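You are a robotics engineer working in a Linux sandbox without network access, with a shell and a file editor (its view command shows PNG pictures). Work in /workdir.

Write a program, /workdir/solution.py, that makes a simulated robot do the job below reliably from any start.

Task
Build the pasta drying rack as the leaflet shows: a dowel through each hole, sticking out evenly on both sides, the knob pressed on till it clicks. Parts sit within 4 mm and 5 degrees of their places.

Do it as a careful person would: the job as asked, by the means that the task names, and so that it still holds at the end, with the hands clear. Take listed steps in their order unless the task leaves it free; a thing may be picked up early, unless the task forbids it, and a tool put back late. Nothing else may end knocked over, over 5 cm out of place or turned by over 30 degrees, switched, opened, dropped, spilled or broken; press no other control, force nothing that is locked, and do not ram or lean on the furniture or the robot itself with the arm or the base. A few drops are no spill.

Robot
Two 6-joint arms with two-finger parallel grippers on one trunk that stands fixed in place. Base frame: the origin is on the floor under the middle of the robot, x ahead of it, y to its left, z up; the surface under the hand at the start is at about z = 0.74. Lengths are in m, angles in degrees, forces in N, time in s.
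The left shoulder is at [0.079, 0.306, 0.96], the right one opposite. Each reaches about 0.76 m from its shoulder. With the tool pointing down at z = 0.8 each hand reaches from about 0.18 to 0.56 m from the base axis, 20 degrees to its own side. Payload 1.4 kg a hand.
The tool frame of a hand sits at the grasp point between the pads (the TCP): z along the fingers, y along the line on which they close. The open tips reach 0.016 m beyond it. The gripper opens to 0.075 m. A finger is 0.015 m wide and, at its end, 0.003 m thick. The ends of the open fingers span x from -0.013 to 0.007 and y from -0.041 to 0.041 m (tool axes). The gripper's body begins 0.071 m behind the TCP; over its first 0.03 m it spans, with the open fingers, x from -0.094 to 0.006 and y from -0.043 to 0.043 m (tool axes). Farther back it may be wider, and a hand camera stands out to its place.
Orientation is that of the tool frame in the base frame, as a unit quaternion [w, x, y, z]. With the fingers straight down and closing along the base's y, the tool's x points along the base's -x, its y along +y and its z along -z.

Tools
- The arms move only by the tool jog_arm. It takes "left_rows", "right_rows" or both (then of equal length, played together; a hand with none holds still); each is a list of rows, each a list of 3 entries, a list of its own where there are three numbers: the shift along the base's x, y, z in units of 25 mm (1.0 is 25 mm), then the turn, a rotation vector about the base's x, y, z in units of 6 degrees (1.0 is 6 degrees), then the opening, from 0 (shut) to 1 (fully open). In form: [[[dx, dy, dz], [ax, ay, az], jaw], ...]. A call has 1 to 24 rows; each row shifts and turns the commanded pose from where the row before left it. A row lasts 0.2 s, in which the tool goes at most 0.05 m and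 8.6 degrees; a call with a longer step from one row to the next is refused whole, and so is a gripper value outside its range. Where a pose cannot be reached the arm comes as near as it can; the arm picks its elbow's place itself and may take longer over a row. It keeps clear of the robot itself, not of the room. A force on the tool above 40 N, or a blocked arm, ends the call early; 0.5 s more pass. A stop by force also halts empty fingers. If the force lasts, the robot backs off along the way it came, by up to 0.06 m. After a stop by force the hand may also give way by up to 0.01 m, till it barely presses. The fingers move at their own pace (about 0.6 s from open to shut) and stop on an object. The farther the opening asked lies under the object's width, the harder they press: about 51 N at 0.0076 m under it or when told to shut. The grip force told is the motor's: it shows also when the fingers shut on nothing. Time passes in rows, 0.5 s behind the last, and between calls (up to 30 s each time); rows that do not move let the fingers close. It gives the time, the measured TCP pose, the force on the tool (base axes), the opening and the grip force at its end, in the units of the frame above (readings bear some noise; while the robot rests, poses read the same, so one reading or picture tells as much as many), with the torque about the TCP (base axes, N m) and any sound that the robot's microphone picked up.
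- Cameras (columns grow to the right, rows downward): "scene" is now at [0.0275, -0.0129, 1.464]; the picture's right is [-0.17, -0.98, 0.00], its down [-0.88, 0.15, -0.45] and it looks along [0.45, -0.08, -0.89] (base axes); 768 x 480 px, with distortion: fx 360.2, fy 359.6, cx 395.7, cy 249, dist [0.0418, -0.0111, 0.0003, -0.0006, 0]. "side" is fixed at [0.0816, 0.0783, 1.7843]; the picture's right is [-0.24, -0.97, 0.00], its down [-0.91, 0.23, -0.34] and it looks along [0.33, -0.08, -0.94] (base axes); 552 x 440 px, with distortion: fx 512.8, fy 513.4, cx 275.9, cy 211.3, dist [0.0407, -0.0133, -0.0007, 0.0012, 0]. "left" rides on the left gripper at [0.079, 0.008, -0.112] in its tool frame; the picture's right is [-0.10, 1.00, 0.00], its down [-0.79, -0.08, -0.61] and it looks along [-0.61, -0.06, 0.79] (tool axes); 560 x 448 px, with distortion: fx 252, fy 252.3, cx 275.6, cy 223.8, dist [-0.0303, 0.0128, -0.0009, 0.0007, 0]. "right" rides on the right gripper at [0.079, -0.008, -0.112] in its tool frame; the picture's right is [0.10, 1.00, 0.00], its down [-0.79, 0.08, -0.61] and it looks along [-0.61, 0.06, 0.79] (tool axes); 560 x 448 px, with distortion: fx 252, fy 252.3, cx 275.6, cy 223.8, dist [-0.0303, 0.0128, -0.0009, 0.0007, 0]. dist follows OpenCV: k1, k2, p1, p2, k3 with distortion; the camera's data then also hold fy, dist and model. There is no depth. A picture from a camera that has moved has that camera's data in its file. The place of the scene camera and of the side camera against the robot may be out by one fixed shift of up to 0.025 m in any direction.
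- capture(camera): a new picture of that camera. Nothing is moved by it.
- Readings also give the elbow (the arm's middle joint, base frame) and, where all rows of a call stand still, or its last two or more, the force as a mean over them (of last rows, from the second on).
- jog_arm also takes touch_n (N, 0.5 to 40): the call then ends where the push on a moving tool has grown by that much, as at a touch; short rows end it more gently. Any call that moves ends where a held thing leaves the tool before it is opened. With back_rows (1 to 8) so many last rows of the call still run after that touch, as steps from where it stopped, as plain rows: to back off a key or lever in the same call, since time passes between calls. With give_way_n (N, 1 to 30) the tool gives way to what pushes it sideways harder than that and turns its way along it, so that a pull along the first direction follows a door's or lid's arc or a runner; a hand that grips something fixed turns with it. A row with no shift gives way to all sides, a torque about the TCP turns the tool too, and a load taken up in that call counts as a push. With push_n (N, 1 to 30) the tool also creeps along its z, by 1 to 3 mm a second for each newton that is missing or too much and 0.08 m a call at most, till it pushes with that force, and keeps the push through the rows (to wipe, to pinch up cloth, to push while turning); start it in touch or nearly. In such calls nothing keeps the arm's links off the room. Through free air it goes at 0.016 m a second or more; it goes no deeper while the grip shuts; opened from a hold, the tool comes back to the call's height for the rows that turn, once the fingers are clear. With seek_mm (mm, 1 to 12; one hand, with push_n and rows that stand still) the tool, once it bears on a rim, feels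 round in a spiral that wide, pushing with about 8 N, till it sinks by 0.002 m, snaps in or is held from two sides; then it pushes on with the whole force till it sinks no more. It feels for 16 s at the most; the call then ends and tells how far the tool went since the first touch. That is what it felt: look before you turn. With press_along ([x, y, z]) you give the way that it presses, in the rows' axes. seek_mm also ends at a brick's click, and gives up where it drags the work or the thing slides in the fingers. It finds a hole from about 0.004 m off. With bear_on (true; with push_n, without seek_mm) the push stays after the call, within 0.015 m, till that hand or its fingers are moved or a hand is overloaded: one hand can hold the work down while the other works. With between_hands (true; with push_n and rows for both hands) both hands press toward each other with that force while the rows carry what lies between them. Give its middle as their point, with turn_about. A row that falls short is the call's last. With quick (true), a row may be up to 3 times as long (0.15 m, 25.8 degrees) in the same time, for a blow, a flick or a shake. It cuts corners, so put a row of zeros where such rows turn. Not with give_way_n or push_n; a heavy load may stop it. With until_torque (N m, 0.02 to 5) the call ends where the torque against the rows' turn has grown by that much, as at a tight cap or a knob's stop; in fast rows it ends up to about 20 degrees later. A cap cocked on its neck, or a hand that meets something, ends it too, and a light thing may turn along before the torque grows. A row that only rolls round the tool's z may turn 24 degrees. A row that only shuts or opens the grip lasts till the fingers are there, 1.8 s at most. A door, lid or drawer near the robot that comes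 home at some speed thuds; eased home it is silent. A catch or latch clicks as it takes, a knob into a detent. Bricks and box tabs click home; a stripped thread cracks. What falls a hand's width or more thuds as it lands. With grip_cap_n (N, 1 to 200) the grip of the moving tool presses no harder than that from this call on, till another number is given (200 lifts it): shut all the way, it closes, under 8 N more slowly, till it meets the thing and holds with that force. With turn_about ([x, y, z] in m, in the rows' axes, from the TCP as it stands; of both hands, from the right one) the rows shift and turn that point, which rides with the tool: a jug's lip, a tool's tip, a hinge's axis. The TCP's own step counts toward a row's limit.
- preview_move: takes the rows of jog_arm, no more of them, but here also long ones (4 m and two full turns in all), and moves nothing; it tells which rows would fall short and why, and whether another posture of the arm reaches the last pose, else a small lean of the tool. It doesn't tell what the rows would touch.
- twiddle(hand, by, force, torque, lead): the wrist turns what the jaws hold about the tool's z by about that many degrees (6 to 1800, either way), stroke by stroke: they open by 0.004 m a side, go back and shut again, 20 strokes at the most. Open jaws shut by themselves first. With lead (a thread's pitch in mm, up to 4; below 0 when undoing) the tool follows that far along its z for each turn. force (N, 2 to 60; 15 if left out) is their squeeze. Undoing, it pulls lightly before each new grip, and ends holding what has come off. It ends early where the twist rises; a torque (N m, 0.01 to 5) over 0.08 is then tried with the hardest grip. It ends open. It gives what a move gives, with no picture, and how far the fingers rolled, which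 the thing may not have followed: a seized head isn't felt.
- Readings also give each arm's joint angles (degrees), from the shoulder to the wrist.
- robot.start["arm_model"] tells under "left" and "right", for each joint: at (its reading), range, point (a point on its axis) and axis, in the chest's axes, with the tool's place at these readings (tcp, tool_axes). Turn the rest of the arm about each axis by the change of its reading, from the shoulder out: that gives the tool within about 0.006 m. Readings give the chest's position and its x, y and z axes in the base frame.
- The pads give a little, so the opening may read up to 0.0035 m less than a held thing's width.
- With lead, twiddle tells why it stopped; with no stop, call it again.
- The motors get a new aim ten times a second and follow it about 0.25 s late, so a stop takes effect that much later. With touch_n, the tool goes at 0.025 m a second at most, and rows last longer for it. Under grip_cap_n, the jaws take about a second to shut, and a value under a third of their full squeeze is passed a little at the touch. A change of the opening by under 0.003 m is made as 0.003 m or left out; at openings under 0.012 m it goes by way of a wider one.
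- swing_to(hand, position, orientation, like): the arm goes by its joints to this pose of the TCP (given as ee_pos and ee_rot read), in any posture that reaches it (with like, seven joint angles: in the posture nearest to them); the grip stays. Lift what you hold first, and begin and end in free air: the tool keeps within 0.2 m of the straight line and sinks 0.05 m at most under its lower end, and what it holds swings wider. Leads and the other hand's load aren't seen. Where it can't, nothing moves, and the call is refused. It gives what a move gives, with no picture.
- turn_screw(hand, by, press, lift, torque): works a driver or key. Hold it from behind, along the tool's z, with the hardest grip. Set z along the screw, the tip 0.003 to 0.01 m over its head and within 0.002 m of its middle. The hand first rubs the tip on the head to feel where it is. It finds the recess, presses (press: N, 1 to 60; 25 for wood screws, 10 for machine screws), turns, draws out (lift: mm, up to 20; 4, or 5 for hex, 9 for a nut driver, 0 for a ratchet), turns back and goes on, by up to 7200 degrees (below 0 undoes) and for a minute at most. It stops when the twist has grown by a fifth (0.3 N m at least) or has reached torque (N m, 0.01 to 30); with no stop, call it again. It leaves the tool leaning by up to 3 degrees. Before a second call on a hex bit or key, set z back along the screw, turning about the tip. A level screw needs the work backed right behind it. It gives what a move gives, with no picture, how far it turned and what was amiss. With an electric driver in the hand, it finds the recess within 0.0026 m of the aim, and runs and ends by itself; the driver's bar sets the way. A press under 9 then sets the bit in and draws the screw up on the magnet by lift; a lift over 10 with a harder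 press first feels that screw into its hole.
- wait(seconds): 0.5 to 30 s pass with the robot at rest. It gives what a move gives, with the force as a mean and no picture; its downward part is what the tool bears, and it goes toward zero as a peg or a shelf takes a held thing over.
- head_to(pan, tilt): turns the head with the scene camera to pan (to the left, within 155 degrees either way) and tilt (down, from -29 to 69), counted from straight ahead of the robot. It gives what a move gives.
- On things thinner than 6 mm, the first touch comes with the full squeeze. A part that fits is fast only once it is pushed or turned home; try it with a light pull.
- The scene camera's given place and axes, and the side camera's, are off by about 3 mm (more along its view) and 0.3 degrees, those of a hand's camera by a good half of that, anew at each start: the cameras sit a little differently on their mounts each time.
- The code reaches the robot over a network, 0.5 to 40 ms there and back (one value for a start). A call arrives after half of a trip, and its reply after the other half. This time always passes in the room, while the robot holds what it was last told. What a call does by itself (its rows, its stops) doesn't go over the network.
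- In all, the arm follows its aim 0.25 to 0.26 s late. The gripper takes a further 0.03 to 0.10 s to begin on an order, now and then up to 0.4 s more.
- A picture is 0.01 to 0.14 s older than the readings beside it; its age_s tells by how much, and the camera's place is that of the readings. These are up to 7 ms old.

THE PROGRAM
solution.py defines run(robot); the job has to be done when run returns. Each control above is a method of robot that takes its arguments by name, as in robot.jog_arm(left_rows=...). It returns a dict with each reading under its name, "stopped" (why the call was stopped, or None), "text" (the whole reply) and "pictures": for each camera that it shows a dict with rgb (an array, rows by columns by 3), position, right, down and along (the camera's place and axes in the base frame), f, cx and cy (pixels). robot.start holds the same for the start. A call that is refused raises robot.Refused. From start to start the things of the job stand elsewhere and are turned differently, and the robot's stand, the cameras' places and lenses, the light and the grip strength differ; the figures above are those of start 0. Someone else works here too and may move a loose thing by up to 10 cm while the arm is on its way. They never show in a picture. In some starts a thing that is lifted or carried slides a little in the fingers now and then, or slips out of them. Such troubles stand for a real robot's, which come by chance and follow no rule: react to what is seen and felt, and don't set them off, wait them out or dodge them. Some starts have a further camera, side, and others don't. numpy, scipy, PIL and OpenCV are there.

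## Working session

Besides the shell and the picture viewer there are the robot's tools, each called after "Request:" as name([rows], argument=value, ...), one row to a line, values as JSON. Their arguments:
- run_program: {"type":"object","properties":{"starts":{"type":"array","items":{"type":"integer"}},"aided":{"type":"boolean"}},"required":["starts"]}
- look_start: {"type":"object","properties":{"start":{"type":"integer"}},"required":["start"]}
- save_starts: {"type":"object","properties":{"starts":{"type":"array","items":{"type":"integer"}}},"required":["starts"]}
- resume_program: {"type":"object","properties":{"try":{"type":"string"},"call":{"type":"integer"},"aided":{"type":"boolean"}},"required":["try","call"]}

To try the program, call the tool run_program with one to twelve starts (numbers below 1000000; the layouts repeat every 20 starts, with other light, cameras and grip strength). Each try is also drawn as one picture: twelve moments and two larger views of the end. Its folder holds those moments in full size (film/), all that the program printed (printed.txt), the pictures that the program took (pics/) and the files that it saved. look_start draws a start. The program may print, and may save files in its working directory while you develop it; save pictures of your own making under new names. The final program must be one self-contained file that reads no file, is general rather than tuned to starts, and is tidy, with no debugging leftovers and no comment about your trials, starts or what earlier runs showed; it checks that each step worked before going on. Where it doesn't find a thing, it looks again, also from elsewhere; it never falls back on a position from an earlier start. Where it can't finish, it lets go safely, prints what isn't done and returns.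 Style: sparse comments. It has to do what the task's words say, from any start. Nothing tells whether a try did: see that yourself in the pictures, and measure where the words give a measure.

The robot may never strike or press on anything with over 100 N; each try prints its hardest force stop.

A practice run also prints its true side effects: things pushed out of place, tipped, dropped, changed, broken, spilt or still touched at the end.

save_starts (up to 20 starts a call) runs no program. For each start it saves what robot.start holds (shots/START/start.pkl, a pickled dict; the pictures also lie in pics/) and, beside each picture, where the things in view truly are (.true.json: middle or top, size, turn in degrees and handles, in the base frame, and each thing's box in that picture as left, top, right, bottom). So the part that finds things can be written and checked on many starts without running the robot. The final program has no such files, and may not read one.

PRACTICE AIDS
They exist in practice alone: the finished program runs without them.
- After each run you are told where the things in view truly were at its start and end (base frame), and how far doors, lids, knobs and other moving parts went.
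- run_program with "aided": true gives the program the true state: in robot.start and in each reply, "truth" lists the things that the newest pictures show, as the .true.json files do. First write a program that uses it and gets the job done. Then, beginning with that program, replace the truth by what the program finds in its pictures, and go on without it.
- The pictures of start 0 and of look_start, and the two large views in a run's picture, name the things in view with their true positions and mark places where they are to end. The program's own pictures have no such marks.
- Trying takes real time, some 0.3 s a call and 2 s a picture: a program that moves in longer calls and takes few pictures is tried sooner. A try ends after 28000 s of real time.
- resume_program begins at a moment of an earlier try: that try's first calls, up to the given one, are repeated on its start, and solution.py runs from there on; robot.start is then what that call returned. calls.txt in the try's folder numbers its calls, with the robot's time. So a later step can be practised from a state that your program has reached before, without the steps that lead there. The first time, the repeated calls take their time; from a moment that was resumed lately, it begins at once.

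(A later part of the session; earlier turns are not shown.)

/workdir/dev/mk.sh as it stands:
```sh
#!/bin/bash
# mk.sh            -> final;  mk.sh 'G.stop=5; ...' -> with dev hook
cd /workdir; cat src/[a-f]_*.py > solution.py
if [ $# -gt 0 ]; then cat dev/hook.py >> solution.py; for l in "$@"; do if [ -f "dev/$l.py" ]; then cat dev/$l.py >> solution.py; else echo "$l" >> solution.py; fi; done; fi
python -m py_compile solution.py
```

```bash
cd /workdir && cat src/d_arm.py
```

```text
# ---------------------------------------------------------------- arms

OPENING = 0.075
PARKED = rad([-50, -10, 115, 60, 90, 0])
LEVERS = np.array([0.45, 0.45, 0.4, 0.25, 0.2, 0.15])
STIFFNESS = np.array([330, 330, 450, 13, 13, 13])
FINGER = np.array([[-0.003, 0.002, 0.006, 0.009], [-0.006, 0.002, -0.008, 0.012], [-0.014, 0.004, -0.026, 0.017],
                   [-0.012, 0.010, -0.048, 0.018], [-0.04, 0.008, -0.05, 0.018], [-0.012, 0.014, -0.068, 0.02],
                   [-0.046, 0.014, -0.068, 0.02], [-0.078, 0.012, -0.068, 0.02]])
FINGERTIPS = [0, 1, len(FINGER), len(FINGER) + 1]
PALM = np.array([[x, y, -0.082, 0.022] for x in (-0.015, -0.073) for y in (-0.033, 0, 0.033)]
                + [[-0.044, 0, z, 0.034] for z in (-0.11, -0.145, -0.185)])
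STALK = np.array([[x, 0, -0.125, 0.011] for x in (0.0, 0.02, 0.04, 0.06)] + [[0.085, 0, -0.12, 0.022]])
LINKS = [(4, 4, 0, 0.042), (3, 3, 0, 0.045), (2, 2, 0, 0.065), (1, 2, 0.7, 0.05),
         (2, 3, 0.25, 0.048), (2, 3, 0.5, 0.048), (2, 3, 0.75, 0.048)]
SHOULDER = [(0, 0, 0, 0.052), (1, 1, 0, 0.05), (1, 2, 0.17, 0.045), (1, 2, 0.35, 0.045)]
UPPER_ARM = [(1, 2, s, 0.055) for s in np.arange(0, 1, 0.125)]


class Trouble(Exception):
    pass


class Slipped(Trouble):
    pass


def travel(a, b):
    return norm((a - b) * LEVERS, axis=-1)


def hand_beads(width):
    finger = FINGER + [0, width / 2, 0, 0]
    return np.vstack([finger, finger * [1, -1, 1, 1], PALM])


def carried(T, beads):
    P = apply(T, beads[:, :3])
    return np.concatenate([P, np.broadcast_to(beads[:, 3:], P.shape[:-1] + (1,))], -1)


def strung(P, links):
    """Spheres between the joints' points."""
    return np.stack([np.insert(P[..., a, :] * (1 - s) + P[..., b, :] * s, 3, r, -1) for a, b, s, r in links], -2)


def headroom(beads):
    """Height above whatever may lie on the table."""
    return (beads[..., 2] - beads[..., 3]).min(-1) - TABLE - 0.03


class Obstacles:
    """The solids of some bodies, and spheres."""

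    def __init__(self, bodies, beads=()):
        solids = [(b.world, *s) for b in bodies for s in b.shape.solids]
        back = inv([T @ shift((lo + hi) / 2) for T, lo, hi, _ in solids]).astype(np.float32)
        self.R, self.p = back[:, :3, :3].transpose(2, 1, 0).reshape(3, -1), back[:, :3, 3].T
        self.half = np.array([(hi - lo) / 2 for _, lo, hi, _ in solids], np.float32).T
        self.radius, self.beads = np.array([s[3] for s in solids], np.float32), np.array(beads, np.float32)

    def distance(self, beads):
        P = beads[..., :3].reshape(-1, 3).astype(np.float32)
        d = abs((P @ self.R).reshape(len(P), *self.p.shape) + self.p) - self.half
        out = np.maximum(d, 0)
        d = (np.sqrt((out * out).sum(1)) + np.minimum(d.max(1), 0) - self.radius).min(1)
        if len(self.beads):
            c = self.beads[:, :3]
            apart = np.sqrt(np.maximum((P * P).sum(1)[:, None] - 2 * P @ c.T + (c * c).sum(1), 0))
            d = np.minimum(d, (apart - self.beads[:, 3]).min(1) - 0.012)
        return (d.reshape(beads.shape[:-1]) - beads[..., 3]).min(-1)


class Arm:
    def __init__(self, rig, side, reply):
        self.rig, self.side, belief = rig, side, rig.belief
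        self.chain = Chain(reply['arm_model'][side], reply['chest position'])
        self.flange = belief.forget(Flange(self.chain), np.diag(rad([0.9, 0.9, 0.9, 2.0, 2.0, 2.0]) ** 2))
        self.hand = belief.forget(Body(np.eye(4), self.flange), spread(0.9, 0.2))
        self.told = None
        self.read(reply)
        self.mount = inv(self.told) @ camera_pose(reply['pictures'][side])
        self.eye = belief.forget(Body(self.mount.copy(), self.hand), spread(1.5, 0.2))
        self.aim, self.jaw, self.balks = self.told, self.width, []

    def read(self, reply):
        w, *v = reply[self.side + '_ee_rot']
        self.width = reply[self.side + '_width']
        self.update(pose(Rotation.from_quat([*v, w]).as_matrix(), reply[self.side + '_ee_pos']))

    def update(self, told):
        """Play and sag are learnt from pictures, but hold only near where they were seen."""
        if self.told is not None:
            d = gap(told, self.told)
            way = norm(d[:3]) + 0.2 * norm(d[3:])
            keep = np.exp(-way / 0.12) * (1 - 0.05 * ramp(way, 0.0005, 0.002))
            self.hand.T = nudge(np.eye(4), keep * gap(self.hand.T, np.eye(4)))
            self.rig.belief.fade(self.hand, keep, (1 - keep ** 2) * spread(0.9, 0.2))
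        self.told = told
        self.flange.q = self.chain.inverse(told)
        self.flange.step(0.0)

    @property
    def T(self):
        return self.hand.world

    @property
    def q(self):
        return self.flange.q

    @property
    def other(self):
        return self.rig.arms[self is self.rig.arms[0]]

    @property
    def load(self):
        return next((b for b in self.rig.parts if b.parent is self.hand), None)

    def joints(self, T):
        """The joint readings at which the hand truly has this pose."""
        return self.chain.inverse(T @ inv(self.hand.T)) - self.flange.offsets

    def error(self, T):
        return gap(self.chain.forward(self.joints(T))[0], self.told)

    def beads(self, q, width=None, loaded=True):
        """Spheres that fill the arm and what it holds."""
        T, P, _ = self.chain.forward(q + self.flange.offsets)
        own = [hand_beads(self.width if width is None else width), STALK]
        own += [carried(inv(self.T) @ b.world, b.shape.beads) for b in self.rig.things if loaded and b.rides_on(self.hand)]
        return np.concatenate([carried(T @ self.hand.T, np.vstack(own)), strung(P, LINKS)], -2)

    def bulk(self):
        """Spheres round the whole arm as it stands, without its load."""
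        P = self.chain.forward(self.q + self.flange.offsets)[1]
        return np.vstack([self.beads(self.q, loaded=False), strung(P, UPPER_ARM)])

    def tuck(self, q, width):
        """The room between the hand and the robot's own body, which the robot reckons from the readings."""
        T, P, _ = self.chain.forward(q)
        hand, shoulder = carried(T, np.vstack([hand_beads(width), STALK[-1:]])), strung(P, SHOULDER)[..., None, :]
        apart = norm(hand[..., None, :, :3] - shoulder[..., :3], axis=-1) - hand[..., None, :, 3] - shoulder[..., 3]
        return np.minimum(apart.min((-1, -2)), self.rig.trunk.distance(hand) - 0.005)

    def obstacles(self, skip=(), beads=()):
        return Obstacles([b for b in self.rig.standing + self.rig.fixtures if b not in skip and not b.rides_on(self.hand)], beads)

    def comfort(self, T, obstacles, width, loaded=False):
        """Degrees or millimetres to spare at the worst pose of each sequence; the fingertips may go close."""
        Q = self.joints(T)
        spare = self.chain.margin(Q).min(-1) - 4
        for q in self.balks:
            spare = np.minimum(spare, 1 + 250 * travel(Q, q).min(-1))
        good = spare > 0
        if good.any():
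            beads = self.beads(Q[good], width, loaded)
            beads[..., FINGERTIPS, 3] -= 0.008
            room = np.minimum(obstacles.distance(beads), 2 * self.tuck(Q[good], width))
            spare[good] = np.minimum(spare[good], 1000 * room.min(-1))
        return 30 * np.tanh(spare / 30)

    def rows(self, aims):
        steps = gap(np.array(aims), np.array([self.aim, *aims[:-1]]))
        jaw = min(self.jaw / OPENING, 1.0)
        return {self.side + '_rows': [[(d[:3] / 0.025).tolist(), (deg(d[3:]) / 6).tolist(), jaw] for d in steps]}

    def reaches(self, aims):
        with suppress(self.rig.robot.Refused):
            return 'fall short' not in self.rig.robot.preview_move(**self.rows(aims[::-(len(aims) // 24 + 1)][::-1]))['text']

    def play(self, aims, rest=2):
        """Send the arm through these commanded poses, one row each."""
        aims = list(aims) + [[self.aim, *aims][-1]] * rest
        for k in range(0, len(aims), 24):
            reply = self.rig.call('jog_arm', **self.rows(aims[k:k + 24]))
            stopped = reply['stopped'] or 'out of reach' in reply['text'] and 'out of reach'
            self.aim = self.told if stopped else aims[k:k + 24][-1]
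            self.rig.feel()
            if stopped:
                self.balks.append(self.q)
                raise Trouble(f'the {self.side} arm was stopped: {stopped}')

    def shift(self, d, pace=0.02, rest=2):
        d = np.r_[d, np.zeros(6 - len(d))]
        n = int(max(norm(d[:3]) / pace, norm(d[3:]) / min(6 * pace, rad(7)))) + 1
        self.play([nudge(self.aim, d * k / n) for k in range(1, n + 1)], rest)

    def line(self, T, pace=0.012):
        self.shift(self.error(T), pace)

    def settle(self, T, within=0.0012):
        self.line(T)
        for _ in range(3):
            d = self.error(T)
            if norm(d[:3]) > 0.009:
                raise Trouble(f'something is in the way of the {self.side} hand')
            if norm(d[:3]) > within or norm(d[3:]) > 6 * within:
                self.shift(d, rest=1)

    def twist(self, move):
        """Shift the held dowel while rolling it to and fro, which eases it through a tight hole."""
        def rolled(part, degrees):
            return shift(np.multiply.outer(part, move)) @ self.load.world @ spin(X, degrees) @ inv(self.load.T)

        angles, cycles = np.outer([-1, 1], [7, 12, 17, 22]), int(norm(move) / 0.012) + 1
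        obstacles = self.obstacles(beads=self.other.bulk())
        free = self.comfort(rolled([0, 1], angles.reshape(-1, 1)), obstacles, self.width).reshape(2, -1) > 0
        left, right = np.maximum((abs(angles) * free.cumprod(1)).max(1), 4)
        t = np.linspace(0, 1, 20 * cycles + 1)[1:]
        wave = np.interp(np.sin(2 * np.pi * cycles * t), [-1, 0, 1], [-left, 0, right])
        self.play(nudge(self.aim, self.error(rolled(t, wave))))

    def grip(self, width):
        self.jaw = width
        try:
            self.play([])
        except Slipped:
            raise
        except Trouble:
            self.play([])

    def bear(self, force, steady):
        """Add to the force on what the hand holds, by bending the soft joints, and keep it over the steady pose."""
        q = self.chain.inverse(self.aim) + force @ self.chain.jacobian(self.q)[:3] / STIFFNESS
        drift = gap(steady, self.told) * [1, 1, 0, 1, 1, 1]
        self.shift(gap(self.chain.forward(q)[0], self.aim) + 0.6 * drift, 0.004, 1)

    def route(self, goal, clearance):
        """Joint-space waypoints to the goal that keep clear of everything, or None."""
        obstacles, ends = self.obstacles(beads=self.other.bulk()), np.array([self.q, goal])

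        def room(Q):
            width = max(self.width, self.jaw)
            beads = self.beads(Q, width)
            return np.stack([obstacles.distance(beads), headroom(beads), self.tuck(Q, width) + 0.005], -1)

        def clear(Q):
            need = np.minimum(clearance, (at_ends - 0.002 + 0.12 * travel(Q[:, None], ends)[..., None]).min(1))
            return (room(Q) >= need).all(1)

        def free(a, b):
            return clear(np.linspace(a, b, int(travel(a, b) / 0.012) + 2)).all()

        at_ends = room(ends)
        if at_ends[1, 0] < min(at_ends[0, 0], -0.01) or self.chain.margin(goal) < 1:
            return None
        if free(*ends):
            return [goal]
        rng, first, last = self.rig.rng, [], []
        for scatter in (0.25, 0.5):
            T = self.chain.forward(ends)[0][rng.integers(2, size=300)]
            away = rng.normal(size=(300, 3)) * 0.15 * scatter + 0.05 * Z - T[:, :3, 2] * rng.uniform(0, 0.12, (300, 1))
            vias = ends[0] + rng.uniform(size=(500, 1)) * (goal - ends[0]) + rng.normal(size=(500, 6)) * scatter
            vias = np.vstack([self.chain.inverse(shift(away) @ T), vias + rad([0, -15, -5, 0, 0, 0])])
            vias = vias[self.chain.margin(vias) > 4]
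            vias = vias[clear(vias)]
            vias = vias[np.argsort(travel(vias[:, None], ends).sum(1))]
            for via in np.vstack([vias[:80], vias[80::4]]):
                a, b = free(ends[0], via), free(via, goal)
                if a and b:
                    return [via, goal]
                pairs = [(via, q) for q in last if a] + [(p, via) for p in first if b]
                for p, q in sorted(pairs, key=lambda pair: travel(*pair))[:6]:
                    if free(p, q):
                        return [p, q, goal]
                first, last = first + [via] * int(a), last + [via] * int(b)
        return None

    def trace(self, path):
        aims, start = [], self.chain.inverse(self.aim)
        for end in path:
            n, excess = 0, 2
            while excess > 1:
                n = max(n + 1, int(n * excess))
                leg = self.chain.forward(np.linspace(start, end, n + 1))[0]
                steps = gap(leg[1:], leg[:-1])
                excess = max(norm(steps[:, :3], axis=1).max() / 0.035, norm(steps[:, 3:], axis=1).max() / rad(8))
            aims, start = aims + list(leg[1:]) + [leg[-1]], end
        return aims

    def go(self, goal):
        """Move through free air to a pose or to joint angles."""
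        goal = self.joints(goal) if goal.ndim == 2 else goal
        for clearance in (0.022, 0.04, 0.011):
            path = self.route(goal, clearance)
            if path and self.reaches(aims := self.trace(path)):
                return self.play(aims)
        self.balks.append(goal)
        raise Trouble(f'there is no free way for the {self.side} arm')

    def park(self):
        if self.load is None and travel(self.q, PARKED) > 0.03:
            self.go(PARKED)

    def back_off(self):
        """Get clear of what is near, by the straight move that leaves most room."""
        ways = unit(np.array([Z, X + 0.6 * Z, -self.T[:3, 2], Z - self.T[:3, 2]]))
        moves = ways[:, None] * np.array([0.04, 0.02])[:, None]
        T = shift(moves.reshape(-1, 1, 3) * [[0.5], [1]]) @ self.T
        obstacles = self.obstacles(beads=self.other.bulk())
        ease = self.comfort(T.reshape(-1, 1, 4, 4), obstacles, self.width, True).reshape(-1, 2).sum(1)
        self.shift(moves.reshape(-1, 3)[np.argmax(ease + 3 * np.repeat(ways[:, 2], 2))])

    def viewpoints(self, points, near, far, sweep=(), count=9000):
        """Free postures in which this hand's camera sees all the points, and the camera's places in them."""
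        rng, points = self.rig.rng, np.atleast_2d(points)
        toward = unit(rng.normal(size=(count, 3)) * [1, 1, 0.7] + 0.5 * unit(points[0] - self.chain.base) - 0.7 * Z)
        side = unit(np.cross(Z, toward))
        R = np.stack([np.cross(side, toward), side, toward], -1) @ turn(Z, rng.normal(size=count) * 70)
        R = R @ turn(Y, rng.uniform(6, 50, count)) @ turn(X, rng.uniform(-25, 25, count))
        eyes = points.mean(0) - toward * rng.uniform(near, far, (count, 1))
        T = pose(R, eyes - R @ self.eye.T[:3, 3])
        Q, C = self.joints(T), apply(inv(T @ self.eye.T), points)
        keep = (self.chain.margin(Q) > 8) & (abs(C[..., :2]) < C[..., 2:] * [0.95, 0.78]).all((1, 2))
        Q, T, eyes, other = Q[keep], T[keep], eyes[keep], self.other.bulk()
        keep = (sight(self.eye.T[:3, 3], apply(inv(T), points), hand_beads(OPENING)) > 0.003).all(1)
        keep &= (sight(eyes, points, other) > 0).all(1)
        Q, eyes = Q[keep], eyes[keep]
        beads = self.beads(Q, OPENING)
        keep = (self.obstacles(beads=np.vstack([other, *sweep])).distance(beads) > 0.025) & (headroom(beads) > 0.01)
        keep &= self.tuck(Q, OPENING) > 0.01
        if keep.sum() < 25 and count < 30000:
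            return self.viewpoints(points, near, 1.1 * far, sweep, 4 * count)
        return Q[keep], eyes[keep]

    def visit(self, Q, score):
        """Go to the best of these postures that can be got to."""
        self.jaw = OPENING
        for k in np.argsort(-score)[:6]:
            try:
                self.go(Q[k])
                return k
            except Slipped:
                raise
            except Trouble:
                continue
        raise Trouble(f'the {self.side} camera has no place to look from')
```

```bash
cd /workdir && cat src/a_kin.py src/c_find.py
```

```text
"""Builds the pasta drying rack: one hand carries each part while the other hand's camera guides it in."""
from collections import namedtuple
from contextlib import contextmanager, suppress

import cv2
import numpy as np
from scipy.spatial.transform import Rotation

X, Y, Z = np.eye(3)
DOWN = np.diag([-1.0, 1.0, -1.0])
rad, deg, norm, inv = np.radians, np.degrees, np.linalg.norm, np.linalg.inv


# ---------------------------------------------------------------- poses and kinematics

def unit(v):
    return v / (norm(v, axis=-1, keepdims=True) + 1e-12)


def skew(v):
    return np.array([[0, -v[2], v[1]], [v[2], 0, -v[0]], [-v[1], v[0], 0]])


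def rot(w):
    w = np.array(w, float)
    return Rotation.from_rotvec(w.reshape(-1, 3)).as_matrix().reshape(w.shape + (3,))


def rotvec(R):
    return Rotation.from_matrix(R.reshape(-1, 3, 3)).as_rotvec().reshape(R.shape[:-1])


def turn(axis, degrees):
    return rot(np.multiply.outer(rad(degrees), axis))


def flip(R):
    return R.swapaxes(-1, -2)


def pose(R=None, p=(0, 0, 0)):
    R, p = np.eye(3) if R is None else R, np.asarray(p, float)
    T = np.zeros(np.broadcast_shapes(R.shape[:-2], p.shape[:-1]) + (4, 4))
    T[..., :3, :3], T[..., :3, 3], T[..., 3, 3] = R, p, 1
    return T


def shift(p):
    return pose(None, p)


def spin(axis, degrees):
    return pose(turn(axis, degrees))


def apply(T, P):
    P = np.asarray(P, float)
    if P.ndim == 1:
        return T[..., :3, :3] @ P + T[..., :3, 3]
    return P @ flip(T[..., :3, :3]) + T[..., None, :3, 3]


def frame(x, y, z, p):
    u, _, vt = np.linalg.svd(np.c_[x, y, z])
    return pose(u @ vt, p)


def nudge(T, d):
    """T shifted by d[:3] and turned about its own origin by d[3:], both in the parent's axes."""
    return pose(rot(d[..., 3:]) @ T[..., :3, :3], T[..., :3, 3] + d[..., :3])


def gap(A, B):
    """The nudge that takes B to A."""
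    return np.concatenate([A[..., :3, 3] - B[..., :3, 3], rotvec(A[..., :3, :3] @ flip(B[..., :3, :3]))], -1)


def wrap(a):
    return (a + np.pi) % (2 * np.pi) - np.pi


class Chain:
    """Kinematics of one arm; its joints are numbered 0 to 5."""

    def __init__(self, model, chest):
        j = [0, 1, 3, 4, 5, 6]
        self.q0, self.limits = rad(model['at'])[j], rad(model['range'])[j]
        self.points = np.array(model['point'])[j] + chest
        self.axes = unit(np.array(model['axis'])[j])
        self.tool = frame(*model['tool_axes'], np.array(model['tcp']) + chest)
        self.base, self.sign = self.points[0], np.sign(self.axes[0, 2])
        T, P, _ = self.forward(rad([0, 0, 90, 0, 90, 0]))
        self.shoulder = P[1] - self.base
        self.upper, self.fore = norm((P[2] - P[1])[::2]), norm((P[3] - P[2])[::2])
        self.crook = np.arctan2(*(P[3] - P[2])[::-2])
        self.link = P[4, 0] - P[3, 0]
        self.wrist = apply(inv(T), P[3] + self.link * X)

    def forward(self, q):
        """The tool's pose, and a point on each joint's axis with its direction."""
        T, P, A = shift(np.zeros(q.shape[:-1] + (3,))), [], []
        for j, (p, a) in enumerate(zip(self.points, self.axes)):
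            P.append(apply(T, p))
            A.append(T[..., :3, :3] @ a)
            d, K = (q[..., j] - self.q0[j])[..., None, None], skew(a)
            R = np.eye(3) + np.sin(d) * K + (1 - np.cos(d)) * (K @ K)
            T = T @ pose(R, p - R @ p)
        return T @ self.tool, np.stack(P, -2), np.stack(A, -2)

    def jacobian(self, q):
        T, P, A = self.forward(q)
        return flip(np.concatenate([np.cross(A, T[..., None, :3, 3] - P), A], -1))

    def inverse(self, T):
        x, y, z = np.moveaxis(apply(T, self.wrist) - self.base, -1, 0)
        yaw = np.arctan2(y, x)
        R = turn(Z, -deg(yaw)) @ T[..., :3, :3]
        pitch, lean = np.arctan2(-R[..., 2, 2], R[..., 0, 2]), np.arcsin(np.clip(R[..., 1, 2], -1, 1))
        rest = flip(turn(Y, deg(pitch)) @ turn(Z, deg(lean))) @ R
        r = np.hypot(x, y) - self.link * np.cos(pitch) - self.shoulder[0]
        h = z + self.link * np.sin(pitch) - self.shoulder[2]
        bend = np.arccos(np.clip((r * r + h * h - self.upper ** 2 - self.fore ** 2) / (2 * self.upper * self.fore), -1, 1))
        q1 = np.arctan2(r, h) - np.arctan2(self.fore * np.sin(bend), self.upper + self.fore * np.cos(bend))
        q2 = bend + self.crook
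        return np.stack([self.sign * yaw, q1, q2, wrap(pitch - q1 - q2 + np.pi / 2), np.pi / 2 - self.sign * lean,
                         self.sign * np.arctan2(rest[..., 1, 0], -rest[..., 2, 0])], -1)

    def margin(self, q):
        """Degrees to the nearest joint limit, straight elbow or folded wrist."""
        m = np.minimum(q - self.limits[:, 0], self.limits[:, 1] - q).min(-1)
        return deg(np.minimum(m, np.minimum(q[..., 2] - self.crook - rad(20), rad(75) - abs(q[..., 4] - np.pi / 2))))


# ---------------------------------------------------------------- finding parts on the table

CELL = 0.002
GRID = np.stack(np.meshgrid(np.arange(380) * CELL + 0.1, np.arange(600) * CELL - 0.6, indexing='ij'), -1)
LYING = np.array([[0, 0, 1], [0, -1, 0], [1, 0, 0.0]])
NEARBY = 0.035 * np.array([[x, y, 0] for x in range(-3, 4) for y in range(-3, 4) if x * x + y * y < 11])
LEAFLET_TOP, LEAFLET_LEAN = 1.005, 29


def plane(z):
    return np.dstack([GRID, np.full(GRID.shape[:2], z)])


def white_balance(pic):
    """The gains that give the table top its usual colour."""
    view = View(pic, Body(camera_pose(pic)), None)
    uv = view.project(plane(TABLE)[50:250:3, 100:500:3])
    rgb = view.sample(view.rgb, uv)[view.within(uv)]
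    rgb = rgb[(rgb.max(1) > 110) & (rgb.max(1) < 250) & (rgb.max(1) < 1.33 * rgb.min(1))]
    if len(rgb) < 200:
        return 1.0
    gain = np.array([205, 201, 184]) / np.median(rgb, 0)
    return gain * np.clip(gain[1], 0.9, 1.15) / gain[1]


def top_view(view, z, bodies=()):
    """The colour classes as seen from above at this height, and where neither arms nor the bodies hide them."""
    P, eye = plane(z), view.eye.place
    uv, coarse = view.project(P), P[::2, ::2].reshape(-1, 3)
    free = view.sees(coarse)
    for body in bodies:
        back = inv(body.world)
        free &= ~body.shape.hides(apply(back, eye), apply(back, coarse), 0.003)
    free = np.kron(free.reshape(P[::2, ::2].shape[:2]), np.ones((2, 2), bool))
    known = free & view.within(uv) & ((P - eye) @ view.eye.world[:3, 2] > 0.05)
    return view.sample(view.kinds, uv), known.astype(np.float32)


def outside(P, half, yaw):
    d = abs(P @ turn(Z, yaw)[:2, :2]) - half
    return norm(np.maximum(d, 0), axis=-1) + np.minimum(d.max(-1), 0)


def matches(inner, outer, known, half, border, yaws, count):
    """The best places (score, xy, yaw) for a rectangle of one class with a border of another on both sides."""
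    def share(image, kernel, caution):
        kernel = (kernel / kernel.sum()).astype(np.float32)
        part, seen = (cv2.filter2D(m, -1, kernel, borderType=cv2.BORDER_CONSTANT) for m in (image * known, known))
        return part / (seen + caution * (1 - seen))

    n = int((norm(half) + border[1]) / CELL) + 1
    P = np.stack(np.meshgrid(*[np.arange(-n, n + 1) * CELL] * 2, indexing='ij'), -1)
    best, angle = np.zeros(known.shape, np.float32), np.zeros(known.shape)
    for yaw in yaws:
        d = outside(P, half, yaw)
        side = (d > border[0]) & (d < border[1]) & (P @ turn(Z, yaw)[:2, 1] > 0)
        score = share(inner, ramp(-d, -CELL / 2, CELL / 2), 0.5) * share(outer, side, 0.1) * share(outer, side[::-1, ::-1], 0.1)
        angle[score > best], best = yaw, np.maximum(score, best)
    found = []
    for _ in range(count):
        k = np.unravel_index(best.argmax(), best.shape)
        found.append((float(best[k]), GRID[k], angle[k]))
        best[outside(GRID - GRID[k], np.multiply(half, 1.6), angle[k]) < 0.006] = 0
    return found


def guesses(view, shape, count, bodies):
    """Likely loose parts of this shape besides the known bodies; each guess lists the ways in which it may lie."""
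    z, colour, half, border, step, least = {FOOT: (0.762, WOOD, FOOT_HALF, (0.014, 0.028), 5, 0.52),
                                            POST: (0.758, WOOD, (0.136, POST_HALF), (0.008, 0.022), 2.5, 0.4),
                                            DOWEL: (0.757, PALE, (DOWEL_HALF, 0.004), (0.004, 0.012), 1.5, 0.4),
                                            KNOB: (0.756, RED, (0.011, 0.011), (0.01, 0.02), 180, 0.5)}[shape]
    kinds, known = top_view(view, z, bodies)
    inner, known = kinds[..., colour] * (1 - kinds[..., LIGHT]), known * (1 - kinds[..., DARK])
    outer = np.maximum(kinds[..., LIGHT], kinds[..., WOOD if shape is DOWEL else LIGHT])
    for score, xy, yaw in matches(inner, outer, known, half, border, np.arange(0, 180, step), count):
        T = pose(turn(Z, yaw), [*xy, {FOOT: TABLE, POST: TABLE + POST_HALF}.get(shape, z)])
        if score < least:
            return
        if shape is POST:
            yield [T @ spin(Z, end) @ pose(LYING) @ spin(Z, roll) @ shift(-s * Z)
                   for end in (0, 180) for roll in (0, 90) for s in (0.128, 0.144)]
        else:
            yield T @ shift(np.outer([0, -0.016, 0.016], X)) if shape is DOWEL else [T]


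def find_leaflet(view):
    """The pose of the leaflet's foot line, from its upper edge."""
    kinds, known = top_view(view, LEAFLET_TOP)
    known *= (abs(GRID[..., 1]) < 0.45) & (GRID[..., 0] > 0.5)
    paper = kinds[..., LIGHT] * view.sample(ramp(view.rgb.max(2), 125, 150), view.project(plane(LEAFLET_TOP)))
    score, xy, yaw = matches(paper, 1 - paper, known, (0.05, 0.21), (0.0, 0.02), np.arange(-6, 6.1), 1)[0]
    run = (LEAFLET_TOP - TABLE) * np.tan(rad(LEAFLET_LEAN))
    return score, pose(turn(Z, yaw), [*xy, TABLE]) @ shift((0.045 - run) * X)
```

```bash
cd /workdir && cat src/b_vision.py
```

```text
# ---------------------------------------------------------------- parts and their edges

TABLE = 0.74
FOOT_HALF, FOOT_HEIGHT, MORTISE_HALF = (0.085, 0.065), 0.03, (0.0145, 0.0095)
POST_HALF, TENON, TENON_HALF, POST_TOP, PIN = 0.014, 0.022, 0.009, 0.272, 0.010
HOLES, HOLE_RADIUS = 0.084 + 0.024 * np.arange(8), 0.0054
DOWEL_HALF, DOWEL_RADIUS, KNOB_RADIUS = 0.14, 0.005, 0.016
KNOB_PROFILE = np.array([[8.9, 13.2, 14.9, 15.7, 14.6, 10.2, 4], [-16, -7, -3, 2, 8, 14, 17]]) / 1000  # radii, heights
WOOD, PALE, RED, DARK, LIGHT = range(5)


def edge_rows(P, T, N1, N2, colour, depth, weight):
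    """One row per sample: point, tangent, the normals of both faces, colour, breadth of the faces, weight."""
    n = len(P)
    return np.hstack([np.broadcast_to(v, (n, 3)) for v in (P, T, N1, N2)] + [np.tile([colour, depth, weight], (n, 1))])


def line(a, b, N1, N2, colour, depth, step, weight=1.0):
    a, b = np.asarray(a, float), np.asarray(b, float)
    n = max(3, int(norm(b - a) / step))
    s = np.linspace(0.002, norm(b - a) - 0.002, n)[:, None]
    return edge_rows(a + unit(b - a) * s, unit(b - a), N1, N2, colour, depth, weight)


def ring(centre, normal, radius, colour, depth, inward=False, n=16):
    u = unit(np.cross(normal, X if abs(normal[0]) < 0.8 else Y))
    a = np.arange(n)[:, None] * 2 * np.pi / n
    out = np.cos(a) * u + np.sin(a) * np.cross(normal, u)
    return edge_rows(centre + radius * out, np.cross(normal, out), normal, -out if inward else out, colour, depth, 1.0)


def box_edges(lo, hi, step):
    rows, size = [], hi - lo
    for k in range(3):
        i, j = (k + 1) % 3, (k + 2) % 3
        for si in (-1, 1):
            for sj in (-1, 1):
                a = np.where(si * np.eye(3)[i] + sj * np.eye(3)[j] > 0, hi, lo)
                rows.append(line(a, a + size[k] * np.eye(3)[k], si * np.eye(3)[i], sj * np.eye(3)[j],
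                                 WOOD, min(size[i], size[j]), step if size[k] > 0.05 else 0.004))
    return np.vstack(rows)


class Shape:
    """Fixed edges, boxes (lo, hi), rods (a, b, radius) and knobs (centre, radius); long parts have a spine."""

    def __init__(self, rims=(), cuts=(), boxes=(), rods=(), balls=(), spine=None):
        self.rims, self.cuts, self.boxes, self.rods, self.balls, self.spine = rims, cuts, boxes, rods, balls, spine
        self.swell = 1.0 if rods else 0.5 if balls else 0.2
        self.solids = ([(lo, hi, 0.0) for lo, hi in boxes] + list(rods) + [(c, c, r) for c, r in balls])
        beads = []
        for lo, hi, r in self.solids:
            r, inset = r or 0.7 * min(hi - lo), 0 if r else min(hi - lo) / 2
            grid = [np.linspace(a + inset, b - inset, int((b - a - 2 * inset) / 0.024 + 1.9)) for a, b in zip(lo, hi)]
            beads += [[*p, r] for p in np.stack(np.meshgrid(*grid), -1).reshape(-1, 3)]
        self.beads = np.array(beads)

    def edges(self, eye, focal):
        """The samples that face the eye; columns 6 to 8 then point away from the material."""
        out = []
        for rows, cut in [(r, False) for r in self.rims] + [(r, True) for r in self.cuts]:
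            v = eye - rows[:, :3]
            c1, c2 = (unit(v) * rows[:, 6:9]).sum(1), (unit(v) * rows[:, 9:12]).sum(1)
            rows, scale = rows.copy(), rows[:, 13] * focal / norm(v, axis=1)
            if cut:
                seen = c1 * scale > 2.0
                rows[:, 6:9] = rows[:, 9:12]
            else:
                front, back = np.maximum(c1, c2) * scale, np.minimum(c1, c2) * scale
                seen = (front > 2.0) & ((back < 0.3) | (back > 3.0) & (rows[:, 12] == WOOD))
                rows[:, 14] *= np.where(back > 3.0, 0.6, np.where(np.minimum(abs(c1), abs(c2)) * scale < 3.5, 0.5, 1))
                rows[:, 6:9] += rows[:, 9:12]
            out.append(rows[seen])
        for a, b, radius in self.rods:
            side = unit(np.cross(b - a, eye - a))
            off = np.cross(unit(b - a), np.cross(eye - a, unit(b - a)))
            k = min(radius / norm(off), 0.9)
            for s in (-1, 1):
                n = s * side * np.sqrt(1 - k * k) + k * unit(off)
                out.append(line(a + radius * n, b + radius * n, n, n, PALE, 2 * radius, 0.005))
        for centre, radius in self.balls:
            k = radius / norm(eye - centre)
            rows = ring(centre, unit(eye - centre), radius, RED, radius, n=56)
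            n = rows[:, 9:12] * np.sqrt(1 - k * k) + k * rows[:, 6:9]
            r, z = KNOB_PROFILE[:, np.argmax(np.c_[norm(n[:, :2], axis=1), n[:, 2]] @ KNOB_PROFILE, 1)]
            rows[:, :3], rows[:, 6:9] = np.c_[unit(n[:, :2]) * r[:, None], z], n
            out.append(rows[(z > -radius) & (n[:, 2] < 0.85)])  # the top shines white
        return np.vstack(out)

    def hides(self, eye, P, margin):
        d, hidden = P - eye, np.zeros(len(P), bool)
        for lo, hi in self.boxes:
            t = (np.array([lo - margin, hi + margin])[:, None] - eye) / np.where(abs(d) < 1e-9, 1e-9, d)
            enter, leave = t.min(0).max(1), t.max(0).min(1)
            hidden |= (enter < leave) & (enter < 1) & (leave > 0)
        for a, b, radius in list(self.rods) + [(c, c + 1e-6 * X, r) for c, r in self.balls]:
            e, w = b - a, eye - a
            dd, de = (d * d).sum(1), d @ e
            s = np.clip((dd * (w @ e) - de * (d @ w)) / (dd * (e @ e) - de * de + 1e-18), 0, 1)
            t = np.clip((s * de - d @ w) / dd, 0, 1)
            hidden |= norm(w + t[:, None] * d - s[:, None] * e, axis=1) < radius + margin
        return hidden


def hole_axis(k):
    return Y if k % 2 == 0 else X


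def make_shapes():
    lo, hi = np.array([-FOOT_HALF[0], -FOOT_HALF[1], 0]), np.array([*FOOT_HALF, FOOT_HEIGHT])
    rim = box_edges(lo, hi, 0.008)
    rim[rim[:, 2] < 0.001, 14] = 0.4
    a, b, top = MORTISE_HALF[0] * X, MORTISE_HALF[1] * Y, FOOT_HEIGHT * Z
    cuts = [line(top + s * u - v, top + s * u + v, Z, -s * unit(u), WOOD, 0.018, 0.0025)
            for u, v in ((a, b), (b, a)) for s in (-1, 1)]
    foot = Shape([rim], [np.vstack(cuts)], [(lo, hi)])
    body = np.array([-POST_HALF, -POST_HALF, TENON]), np.array([POST_HALF, POST_HALF, POST_TOP])
    tenon = np.array([-TENON_HALF, -POST_HALF, 0]), np.array([TENON_HALF, POST_HALF, TENON])
    rim, low = box_edges(*body, 0.005), box_edges(*tenon, 0.004)
    rim = rim[(rim[:, 2] > TENON + 0.001) | (abs(rim[:, 0]) > POST_HALF - 0.001)]
    cuts = [ring(z * Z + s * POST_HALF * hole_axis(k), s * hole_axis(k), HOLE_RADIUS, WOOD, 0.009, True)
            for k, z in enumerate(HOLES) for s in (-1, 1)]
    post = Shape([rim, low[low[:, 2] < TENON - 0.001]], [np.vstack(cuts)], [body, tenon],
                 spine=(Z, 0, POST_TOP, POST_HALF, WOOD))
    ends = [ring(s * DOWEL_HALF * X, s * X, DOWEL_RADIUS - 0.0003, PALE, 0.03) for s in (-1, 1)]
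    dowel = Shape(ends, rods=[(-DOWEL_HALF * X, DOWEL_HALF * X, DOWEL_RADIUS)],
                  spine=(X, -DOWEL_HALF, DOWEL_HALF, DOWEL_RADIUS, PALE))
    base = ring(-KNOB_RADIUS * Z, -Z, KNOB_PROFILE[0, 0], RED, 0.02, n=28)
    return foot, post, dowel, Shape([base], balls=[(0.0015 * Z, KNOB_RADIUS - 0.0005)])


FOOT, POST, DOWEL, KNOB = make_shapes()


# ---------------------------------------------------------------- fitting poses to pictures

def spread(mm, degrees, R=None):
    """Covariance of a nudge from its deviations along the columns of R."""
    C = np.diag(np.r_[np.ones(3) * mm / 1000, np.ones(3) * rad(degrees)] ** 2 + 1e-12)
    B = np.kron(np.eye(2), np.eye(3) if R is None else R)
    return B @ C @ B.T


def ramp(v, lo, hi):
    return np.clip((v - lo) / (hi - lo), 0, 1)


def camera_pose(pic):
    return frame(pic['right'], pic['down'], pic['along'], pic['position'])


def sight(eye, P, beads):
    """By how much the lines from the eye to the points miss the spheres."""
    eye = eye[..., None, :]
    d, c = P - eye, beads[..., :3] - eye
    along, length = d @ flip(c), (d * d).sum(-1)[..., None]
    t = np.clip(along / length, 0, 1)
    miss = np.sqrt(np.maximum((c * c).sum(-1)[..., None, :] - 2 * t * along + t * t * length, 0))
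    return (miss - beads[..., None, :, 3]).min(-1)


class Body:
    """A pose in its parent's frame."""

    def __init__(self, T, parent=None, shape=None):
        self.T, self.parent, self.shape, self.basis = T, parent, shape, np.eye(6)

    @property
    def world(self):
        return self.T if self.parent is None else self.parent.world @ self.T

    @property
    def place(self):
        return self.world[:3, 3]

    def rides_on(self, other):
        return self.parent is not None and (self.parent is other or self.parent.rides_on(other))

    def step(self, d):
        self.T = nudge(self.T, d)


class Flange(Body):
    """The end of an arm; what is unknown about it are the offsets of the joints' readings."""

    def __init__(self, chain):
        super().__init__(np.eye(4))
        self.chain, self.q, self.offsets = chain, chain.q0, np.zeros(6)

    def step(self, d):
        self.offsets = self.offsets + d
        self.T, self.basis = self.chain.forward(self.q + self.offsets)[0], self.chain.jacobian(self.q + self.offsets)


class View:
    """A picture, its colour classes and the body that stands for its camera."""

    def __init__(self, pic, eye, beads, gain=1.0):
        self.eye, self.beads = eye, beads
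        self.f, self.c = np.array([pic['f'], pic.get('fy', pic['f'])]), np.array([pic['cx'], pic['cy']])
        self.dist = np.array(pic.get('dist', np.zeros(5)), float)
        self.rgb = cv2.GaussianBlur((np.asarray(pic['rgb'])[..., :3] * gain).astype(np.float32), (0, 0), 0.7)
        self.size = np.array(self.rgb.shape[1::-1])
        log = np.log(self.rgb + 4)
        a, b = log[..., 0] - log[..., 1], log[..., 1] - log[..., 2]
        warm, top = a - 0.45 * b, self.rgb.max(2)
        red = ramp(a - 1.2 * b, 0.22, 0.38)
        wood = ramp(warm, 0.07, 0.14) * (1 - ramp(a - 1.2 * b, 0.3, 0.45))
        pale = ramp(b, 0.12, 0.2) * (1 - ramp(warm, 0.07, 0.14)) * ramp(top, 45, 70) * ramp(a, -0.04, -0.01)
        dark = (1 - ramp(top, 95, 120)) * (1 - ramp(a + b, 0.22, 0.32))
        light = ramp(top, 90, 120) * (1 - ramp(abs(a - 0.02) + abs(b - 0.07), 0.11, 0.19))
        self.log, self.kinds = log, np.dstack([wood, pale, red, dark, light]).astype(np.float32)

    def project(self, P):
        C = apply(inv(self.eye.world), P)
        z = np.maximum(C[..., 2], 1e-3)
        x, y = C[..., 0] / z, C[..., 1] / z
        k1, k2, p1, p2, k3 = self.dist
        r2 = np.minimum(x * x + y * y, 2.5)
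        s = 1 + r2 * (k1 + r2 * (k2 + r2 * k3))
        return np.stack([x * s + 2 * p1 * x * y + p2 * (r2 + 2 * x * x),
                         y * s + p1 * (r2 + 2 * y * y) + 2 * p2 * x * y], -1) * self.f + self.c

    def rays(self, uv):
        K = np.array([[self.f[0], 0, self.c[0]], [0, self.f[1], self.c[1]], [0, 0, 1]])
        n = cv2.undistortPoints(np.array(uv, float).reshape(-1, 1, 2), K, self.dist)[:, 0]
        return unit(np.c_[n, np.ones(len(n))] @ self.eye.world[:3, :3].T)

    def sees(self, P, margin=-0.004):
        return sight(self.eye.place, P, self.beads) > margin

    def blocked(self, P, other, behind=False):
        """Whether the other body hides the points, or, if asked, stands behind them in the picture."""
        eye, back = self.eye.place, inv(other.world)
        margin = 0.0008 + 1.2 * norm(other.place - eye) / self.f[0]
        return other.shape.hides(apply(back, eye), apply(back, P + 3 * behind * (P - eye)), margin)

    def within(self, uv, border=0):
        return ((uv >= border) & (uv <= self.size - 1 - border)).all(-1)

    @staticmethod
    def sample(image, uv, mode=cv2.INTER_LINEAR):
        return cv2.remap(image, uv.astype(np.float32), None, mode, borderMode=cv2.BORDER_REPLICATE)


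class Outline:
    """The edge samples of one body that a view should show."""

    def __init__(self, view, body, others, border=4):
        self.view, self.body = view, body
        eye, T = view.eye.world[:3, 3], body.world
        rows = body.shape.edges(apply(inv(T), eye), view.f[0])
        P = apply(T, rows[:, :3])
        keep = view.within(view.project(P), border) & ((P - eye) @ view.eye.world[:3, 2] > 0.03) & (P[:, 2] > TABLE - 0.02)
        rows, P = rows[keep], P[keep]
        keep = view.sees(P) & ~body.shape.hides(apply(inv(T), eye), rows[:, :3], -0.0012)
        for other in others:
            if other is not body:
                keep &= ~view.blocked(P, other, other.shape is body.shape)
        rows, P = rows[keep], P[keep]
        self.points, self.colour, self.weight = rows[:, :3], rows[:, 12].astype(int), rows[:, 14]
        self.uv = view.project(P)
        along = unit(view.project(P + 1e-4 * rows[:, 3:6] @ T[:3, :3].T) - self.uv)
        out = view.project(P + 1e-4 * rows[:, 6:9] @ T[:3, :3].T) - self.uv
        n = along[:, ::-1] * [1, -1]
        self.normal = n * np.where((n * out).sum(1) < 0, -1, 1)[:, None]
        self.depth = rows[:, 13] * view.f[0] / norm(P - eye, axis=1)

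    def derive(self):
        """Pixels of the samples, and their derivatives by a nudge of the body."""
        T = self.body.world
        P = apply(T, self.points)
        uv = self.view.project(P)
        D = np.stack([self.view.project(P + 1e-5 * e) - uv for e in (X, Y, Z)], -1) / 1e-5
        return uv, np.concatenate([D, np.cross((P - T[:3, 3])[:, None], D)], 2)

    def measure(self, reach):
        """Seek each sample's edge along its normal, as far as its reach."""
        view, rows, self.reach = self.view, np.arange(len(self.uv)), reach
        s = np.arange(-np.ceil(reach.max()) - 3, np.ceil(reach.max()) + 3.01, 0.5)
        at = self.uv[:, None] + self.normal[:, None] * s[:, None]
        rgb, kinds = view.sample(view.rgb, at, cv2.INTER_CUBIC), view.sample(view.kinds, at)
        light = 255 * (np.maximum(rgb, 0) / 255) ** 1.5
        slope = norm(light[:, 5:-3] - light[:, 3:-5], axis=2)
        step = norm(np.log(np.maximum(rgb[:, 6:-2], 0) + 12) - np.log(np.maximum(rgb[:, 2:-6], 0) + 12), axis=2)
        own = kinds[rows, :, self.colour]
        inside = np.maximum(own[:, :-8], own[:, 1:-7])
        plain = 1 - 0.5 * (self.colour == PALE)[:, None] * own[:, 8:] * (step < 0.45)
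        s = s[4:-4]
        peak = np.zeros(slope.shape, bool)
        peak[:, 1:-1] = (slope[:, 1:-1] >= slope[:, :-2]) & (slope[:, 1:-1] > slope[:, 2:])
        peak &= abs(s) <= reach[:, None] + 0.5
        k = np.argmax(peak * np.sqrt(np.minimum(step, 0.6)) * inside * plain * np.exp(-0.5 * (s / reach[:, None]) ** 2), 1)
        k = np.clip(k, 1, len(s) - 2)
        a, b, c = (slope[rows, k + d] for d in (-1, 0, 1))
        offset = s[k] + 0.25 * np.clip((a - c) / (a - 2 * b + c - 1e-9), -2, 2)
        self.seen = self.uv + self.normal * offset[:, None]
        self.good = peak[rows, k] & (inside[rows, k] > 0.4) & (step[rows, k] > 0.07)
        self.trust = self.weight * self.good * ramp(step[rows, k], 0.03, 0.2) * plain[rows, k]
        self.polarity = np.clip((rgb[rows, k + 8] - rgb[rows, k]).mean(1) / 100, -1, 1)
        self.covered = kinds[:, len(s) // 2, DARK] > 0.5
        self.covered &= ~self.good

    def equations(self):
        """Normal equations for a nudge of the body. Blur and shading shift and widen an outline as a whole."""
        uv, J = self.derive()
        A = np.c_[np.einsum('ij,ijk->ik', self.normal, J), self.polarity, self.normal, np.ones(len(uv))]
        miss = ((self.seen - uv) * self.normal).sum(1)
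        w = (self.trust / 0.45) ** 2 / (1 + (miss / (0.3 * self.reach)) ** 2) ** 1.5
        H, g = A.T @ (A * w[:, None]), A.T @ (w * miss)
        K = inv(H[6:, 6:] + np.diag(np.array([0.2, 0.12, 0.12, self.body.shape.swell]) ** -2))
        self.hit = self.good & (abs(miss - A[:, 6:] @ K @ g[6:]) < 0.9)
        return H[:6, :6] - H[:6, 6:] @ K @ H[6:, :6], g[:6] - H[:6, 6:] @ K @ g[6:]


class Belief:
    """One Gaussian over the errors of all bodies, arms and cameras: an iterated Kalman filter on picture edges."""

    def __init__(self):
        self.slots, self.C = {}, np.zeros((0, 0))

    def forget(self, body, cov):
        if body not in self.slots:
            self.slots[body] = slice(len(self.C), len(self.C) + 6)
            self.C = np.pad(self.C, (0, 6))
        self.fade(body, 0.0, cov)
        return body

    def fade(self, body, keep, cov):
        s = self.slots[body]
        self.C[s] *= keep
        self.C[:, s] *= keep
        self.C[s, s] += cov

    def loosen(self, body, cov):
        self.fade(body, 1.0, cov)

    def jacobian(self, body, at):
        J = np.zeros((6, len(self.C)))
        while body is not None:
            if body in self.slots:
                B = np.kron(np.eye(2), body.parent.world[:3, :3] if body.parent else np.eye(3))
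                B[:3, 3:] = -skew(at - body.place) @ B[3:, 3:]
                J[:, self.slots[body]] = B @ body.basis
            body = body.parent
        return J

    def between(self, body, other):
        return self.jacobian(body, body.place) - self.jacobian(other, body.place)

    def doubt(self, body, other, at):
        J = (self.jacobian(body, at) - self.jacobian(other, at))[:3]
        return np.sqrt(np.linalg.eigvalsh(J @ self.C @ J.T)[-1])

    def tie(self, body, eye):
        """The body's place was read off this camera's picture, so it shares the camera's error."""
        J, ray, F = self.jacobian(eye, body.place), body.place - eye.place, np.eye(len(self.C))
        F[self.slots[body]][:2] += J[:2] - np.outer(ray[:2] / ray[2], J[2])
        self.C = F @ self.C @ F.T

    def attach(self, body, parent):
        T, P = body.world, parent.world if parent else np.eye(4)
        F = np.eye(len(self.C))
        F[self.slots[body]] = np.kron(np.eye(2), P[:3, :3].T) @ self.between(body, parent)
        self.C, body.parent, body.T = F @ self.C @ F.T, parent, inv(P) @ T

    def pin(self, rod, other, at, play):
        """Take in that the rod's axis runs through this point of the other body."""
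        across = rod.world[:3, 1:3].T
        J = across @ (self.jacobian(rod, at) - self.jacobian(other, at))[:3]
        K = self.C @ J.T @ inv(J @ self.C @ J.T + play ** 2 * np.eye(2))
        self.step(K @ across @ (at - rod.place))
        self.C = self.C - K @ J @ self.C

    def step(self, d):
        for body, s in self.slots.items():
            body.step(d[s])

    def save(self):
        return self.C.copy(), [(b, dict(vars(b))) for b in self.slots]

    def restore(self, saved):
        self.C = saved[0].copy()
        for body, values in saved[1]:
            vars(body).update(values)

    @contextmanager
    def supposing(self):
        saved = self.save()
        try:
            yield
        finally:
            self.restore(saved)

    def root(self):
        size, V = np.linalg.eigh(self.C)
        return V * np.sqrt(np.maximum(size, 0))

    def search(self, view, bodies, others, L, rounds=6, count=700):
        """Coarse alignment: draw errors from the prior and give the draw that fits the picture best."""
        rng = np.random.default_rng(0)
        outlines = [o for o in (Outline(view, b, others, -15) for b in bodies) if len(o.uv)]
        if not outlines:
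            return np.zeros(len(L))
        pick = rng.permutation(sum(len(o.uv) for o in outlines))[:260]
        J = np.concatenate([o.derive()[1] @ (self.between(o.body, view.eye) @ L) for o in outlines])[pick]
        uv, normal, colour, depth, weight = (np.concatenate([getattr(o, k) for o in outlines])[pick]
                                             for k in ('uv', 'normal', 'colour', 'depth', 'weight'))
        _, size, V = np.linalg.svd(np.einsum('ij,ijk->ik', normal, J) / np.sqrt(len(uv)), full_matrices=False)
        V, size = V[size > 0.15], size[size > 0.15]
        if not len(size) or size[0] < 1.0:
            return np.zeros(len(L))
        J = (J @ V.T).astype(np.float32)
        seeds, width = np.zeros((1, len(size))), np.full(len(size), 1.3)
        for tolerance in np.geomspace(np.clip(size[0] * 0.7, 2.0, 8.0), 1.5, rounds):
            z = np.vstack([seeds, seeds[rng.integers(len(seeds), size=count)] + rng.normal(size=(count, len(size))) * width])
            at = uv + (z.astype(np.float32) @ J.reshape(-1, len(size)).T).reshape(len(z), -1, 2)
            inner = at - normal * np.minimum(tolerance, depth / 2)[:, None]
            outer = at + normal * np.minimum(tolerance, np.maximum(depth / 2, 2.5))[:, None]
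            kinds = view.sample(view.kinds, inner)
            contrast = norm(view.sample(view.log, inner) - view.sample(view.log, outer), axis=2)
            match = np.take_along_axis(kinds, colour[None, :, None], 2)[..., 0] * ramp(contrast, 0.05, 0.4)
            match *= 1 - 0.4 * (colour == PALE) * view.sample(view.kinds, outer)[..., PALE]
            match = np.where(view.within(at), np.maximum(match, 0.35 * kinds[..., DARK]), 0.35)
            score = match @ weight / weight.sum() - 0.004 * (z * z).sum(1)
            seeds = z[np.argsort(-score)[:12]]
            width = np.minimum(width, np.maximum(0.8 * tolerance / size, 0.05))
        return V.T @ seeds[0]

    def fit(self, views, bodies, others, reaches=(4, 3, 2, 1.5, 1.5)):
        """Take in what the views show of the bodies, which the others may hide; gives samples on edges and in sight."""
        L, others = self.root(), list(bodies) + [b for b in others if b not in bodies]
        n, z, free = len(L), np.zeros(len(L)), np.eye(len(L))
        for view in views:
            d = free @ self.search(view, bodies, others, L @ free)
            self.step(L @ d)
            z += d
            H = np.linalg.inv(free @ free.T)
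            for o in (Outline(view, b, others) for b in bodies):
                A = np.einsum('ij,ijk->ik', o.normal, o.derive()[1]) @ self.between(o.body, view.eye) @ L
                H += A.T @ A / (0.1 * len(A) + 1)
            free = np.linalg.cholesky(np.linalg.inv(H))
        doubt = free @ free.T
        for reach in reaches:
            outlines = [o for o in (Outline(v, b, others) for v in views for b in bodies) if len(o.uv) > 3]
            for o in outlines:
                A = np.einsum('ij,ijk->ik', o.normal, o.derive()[1]) @ self.between(o.body, o.view.eye) @ L
                o.measure(np.clip(3 * np.sqrt(((A @ doubt) * A).sum(1)), reach, 10))
            for _ in range(2):
                H, g = np.eye(n), -z
                for o in outlines:
                    info, pull = o.equations()
                    B = self.between(o.body, o.view.eye) @ L
                    H, g = H + B.T @ info @ B, g + B.T @ pull
                d = np.linalg.solve(H, g)
                self.step(L @ d)
                z += d
            doubt = inv(H)
        self.C = L @ doubt @ L.T
        return {b: sum((o.weight @ np.c_[o.hit, ~o.covered] for o in outlines if o.body is b), np.zeros(2)) for b in bodies}


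def overshoot(views, body, others):
    """How far a long body has slid along itself, which its long edges don't tell, by where its outline ends."""
    axis, start, end, radius, colour = body.shape.spine
    s, shifts = np.arange(start - 0.08, end + 0.08, 0.001), np.arange(-60, 61)[:, None] / 1000
    P, axis, gain = apply(body.world, np.outer(s, axis)), body.world[:3, :3] @ axis, -60 * abs(shifts[:, 0])
    for view in views:
        ray = P - view.eye.place
        side = unit(np.cross(ray, axis))
        half = radius * (1 if colour == PALE else abs(side @ body.world[:3, :2]).sum(1)[:, None])
        across = half * np.array([-1, -0.55, 0, 0.55, 1]) + norm(ray, axis=1)[:, None] / view.f[0] * [-2, 0, 0, 0, 2]
        uv = view.project(P[:, None] + side[:, None] * across[..., None])
        kinds, log = view.sample(view.kinds, uv), view.sample(view.log, uv)
        inner, outer = kinds[:, 1:4, colour], kinds[:, ::4, colour]
        rims = ramp(norm(log[:, ::4] - log[:, 1:4:2], axis=2), 0.08, 0.25) * (1 - 0.7 * outer)
        evidence = (inner.min(1) * np.sqrt(abs(rims.prod(1))) + inner.max(1) - 1) * (1 - kinds[:, 1:4, DARK].max(1))
        weight = np.minimum(norm(np.gradient(uv[:, 2], axis=0), axis=1), 1.2)
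        weight *= view.within(uv, 2).all(1) & (ray @ view.eye.world[:3, 2] > 0.03) & view.sees(P, 0.003)
        for other in others:
            if other is not body:
                weight *= ~view.blocked(P, other, other.shape is body.shape or colour == WOOD and other.shape is FOOT)
        cap = 0.7 * radius * abs(ray @ axis) / norm(np.cross(ray, axis), axis=1)
        change = 1.0 * ((s > start + shifts - cap) & (s < end + shifts + cap))
        change -= change[len(shifts) // 2]
        gain += change @ (evidence * weight) - 0.25 * abs(change) @ weight
    return shifts[gain.argmax(), 0] if gain.max() > 2 else 0.0
```

```bash
cd /workdir && cp -r src dev/src_056 && dev/mk.sh 'G.verbose=False' && wc -l solution.py
```

```text
2117 solution.py
```

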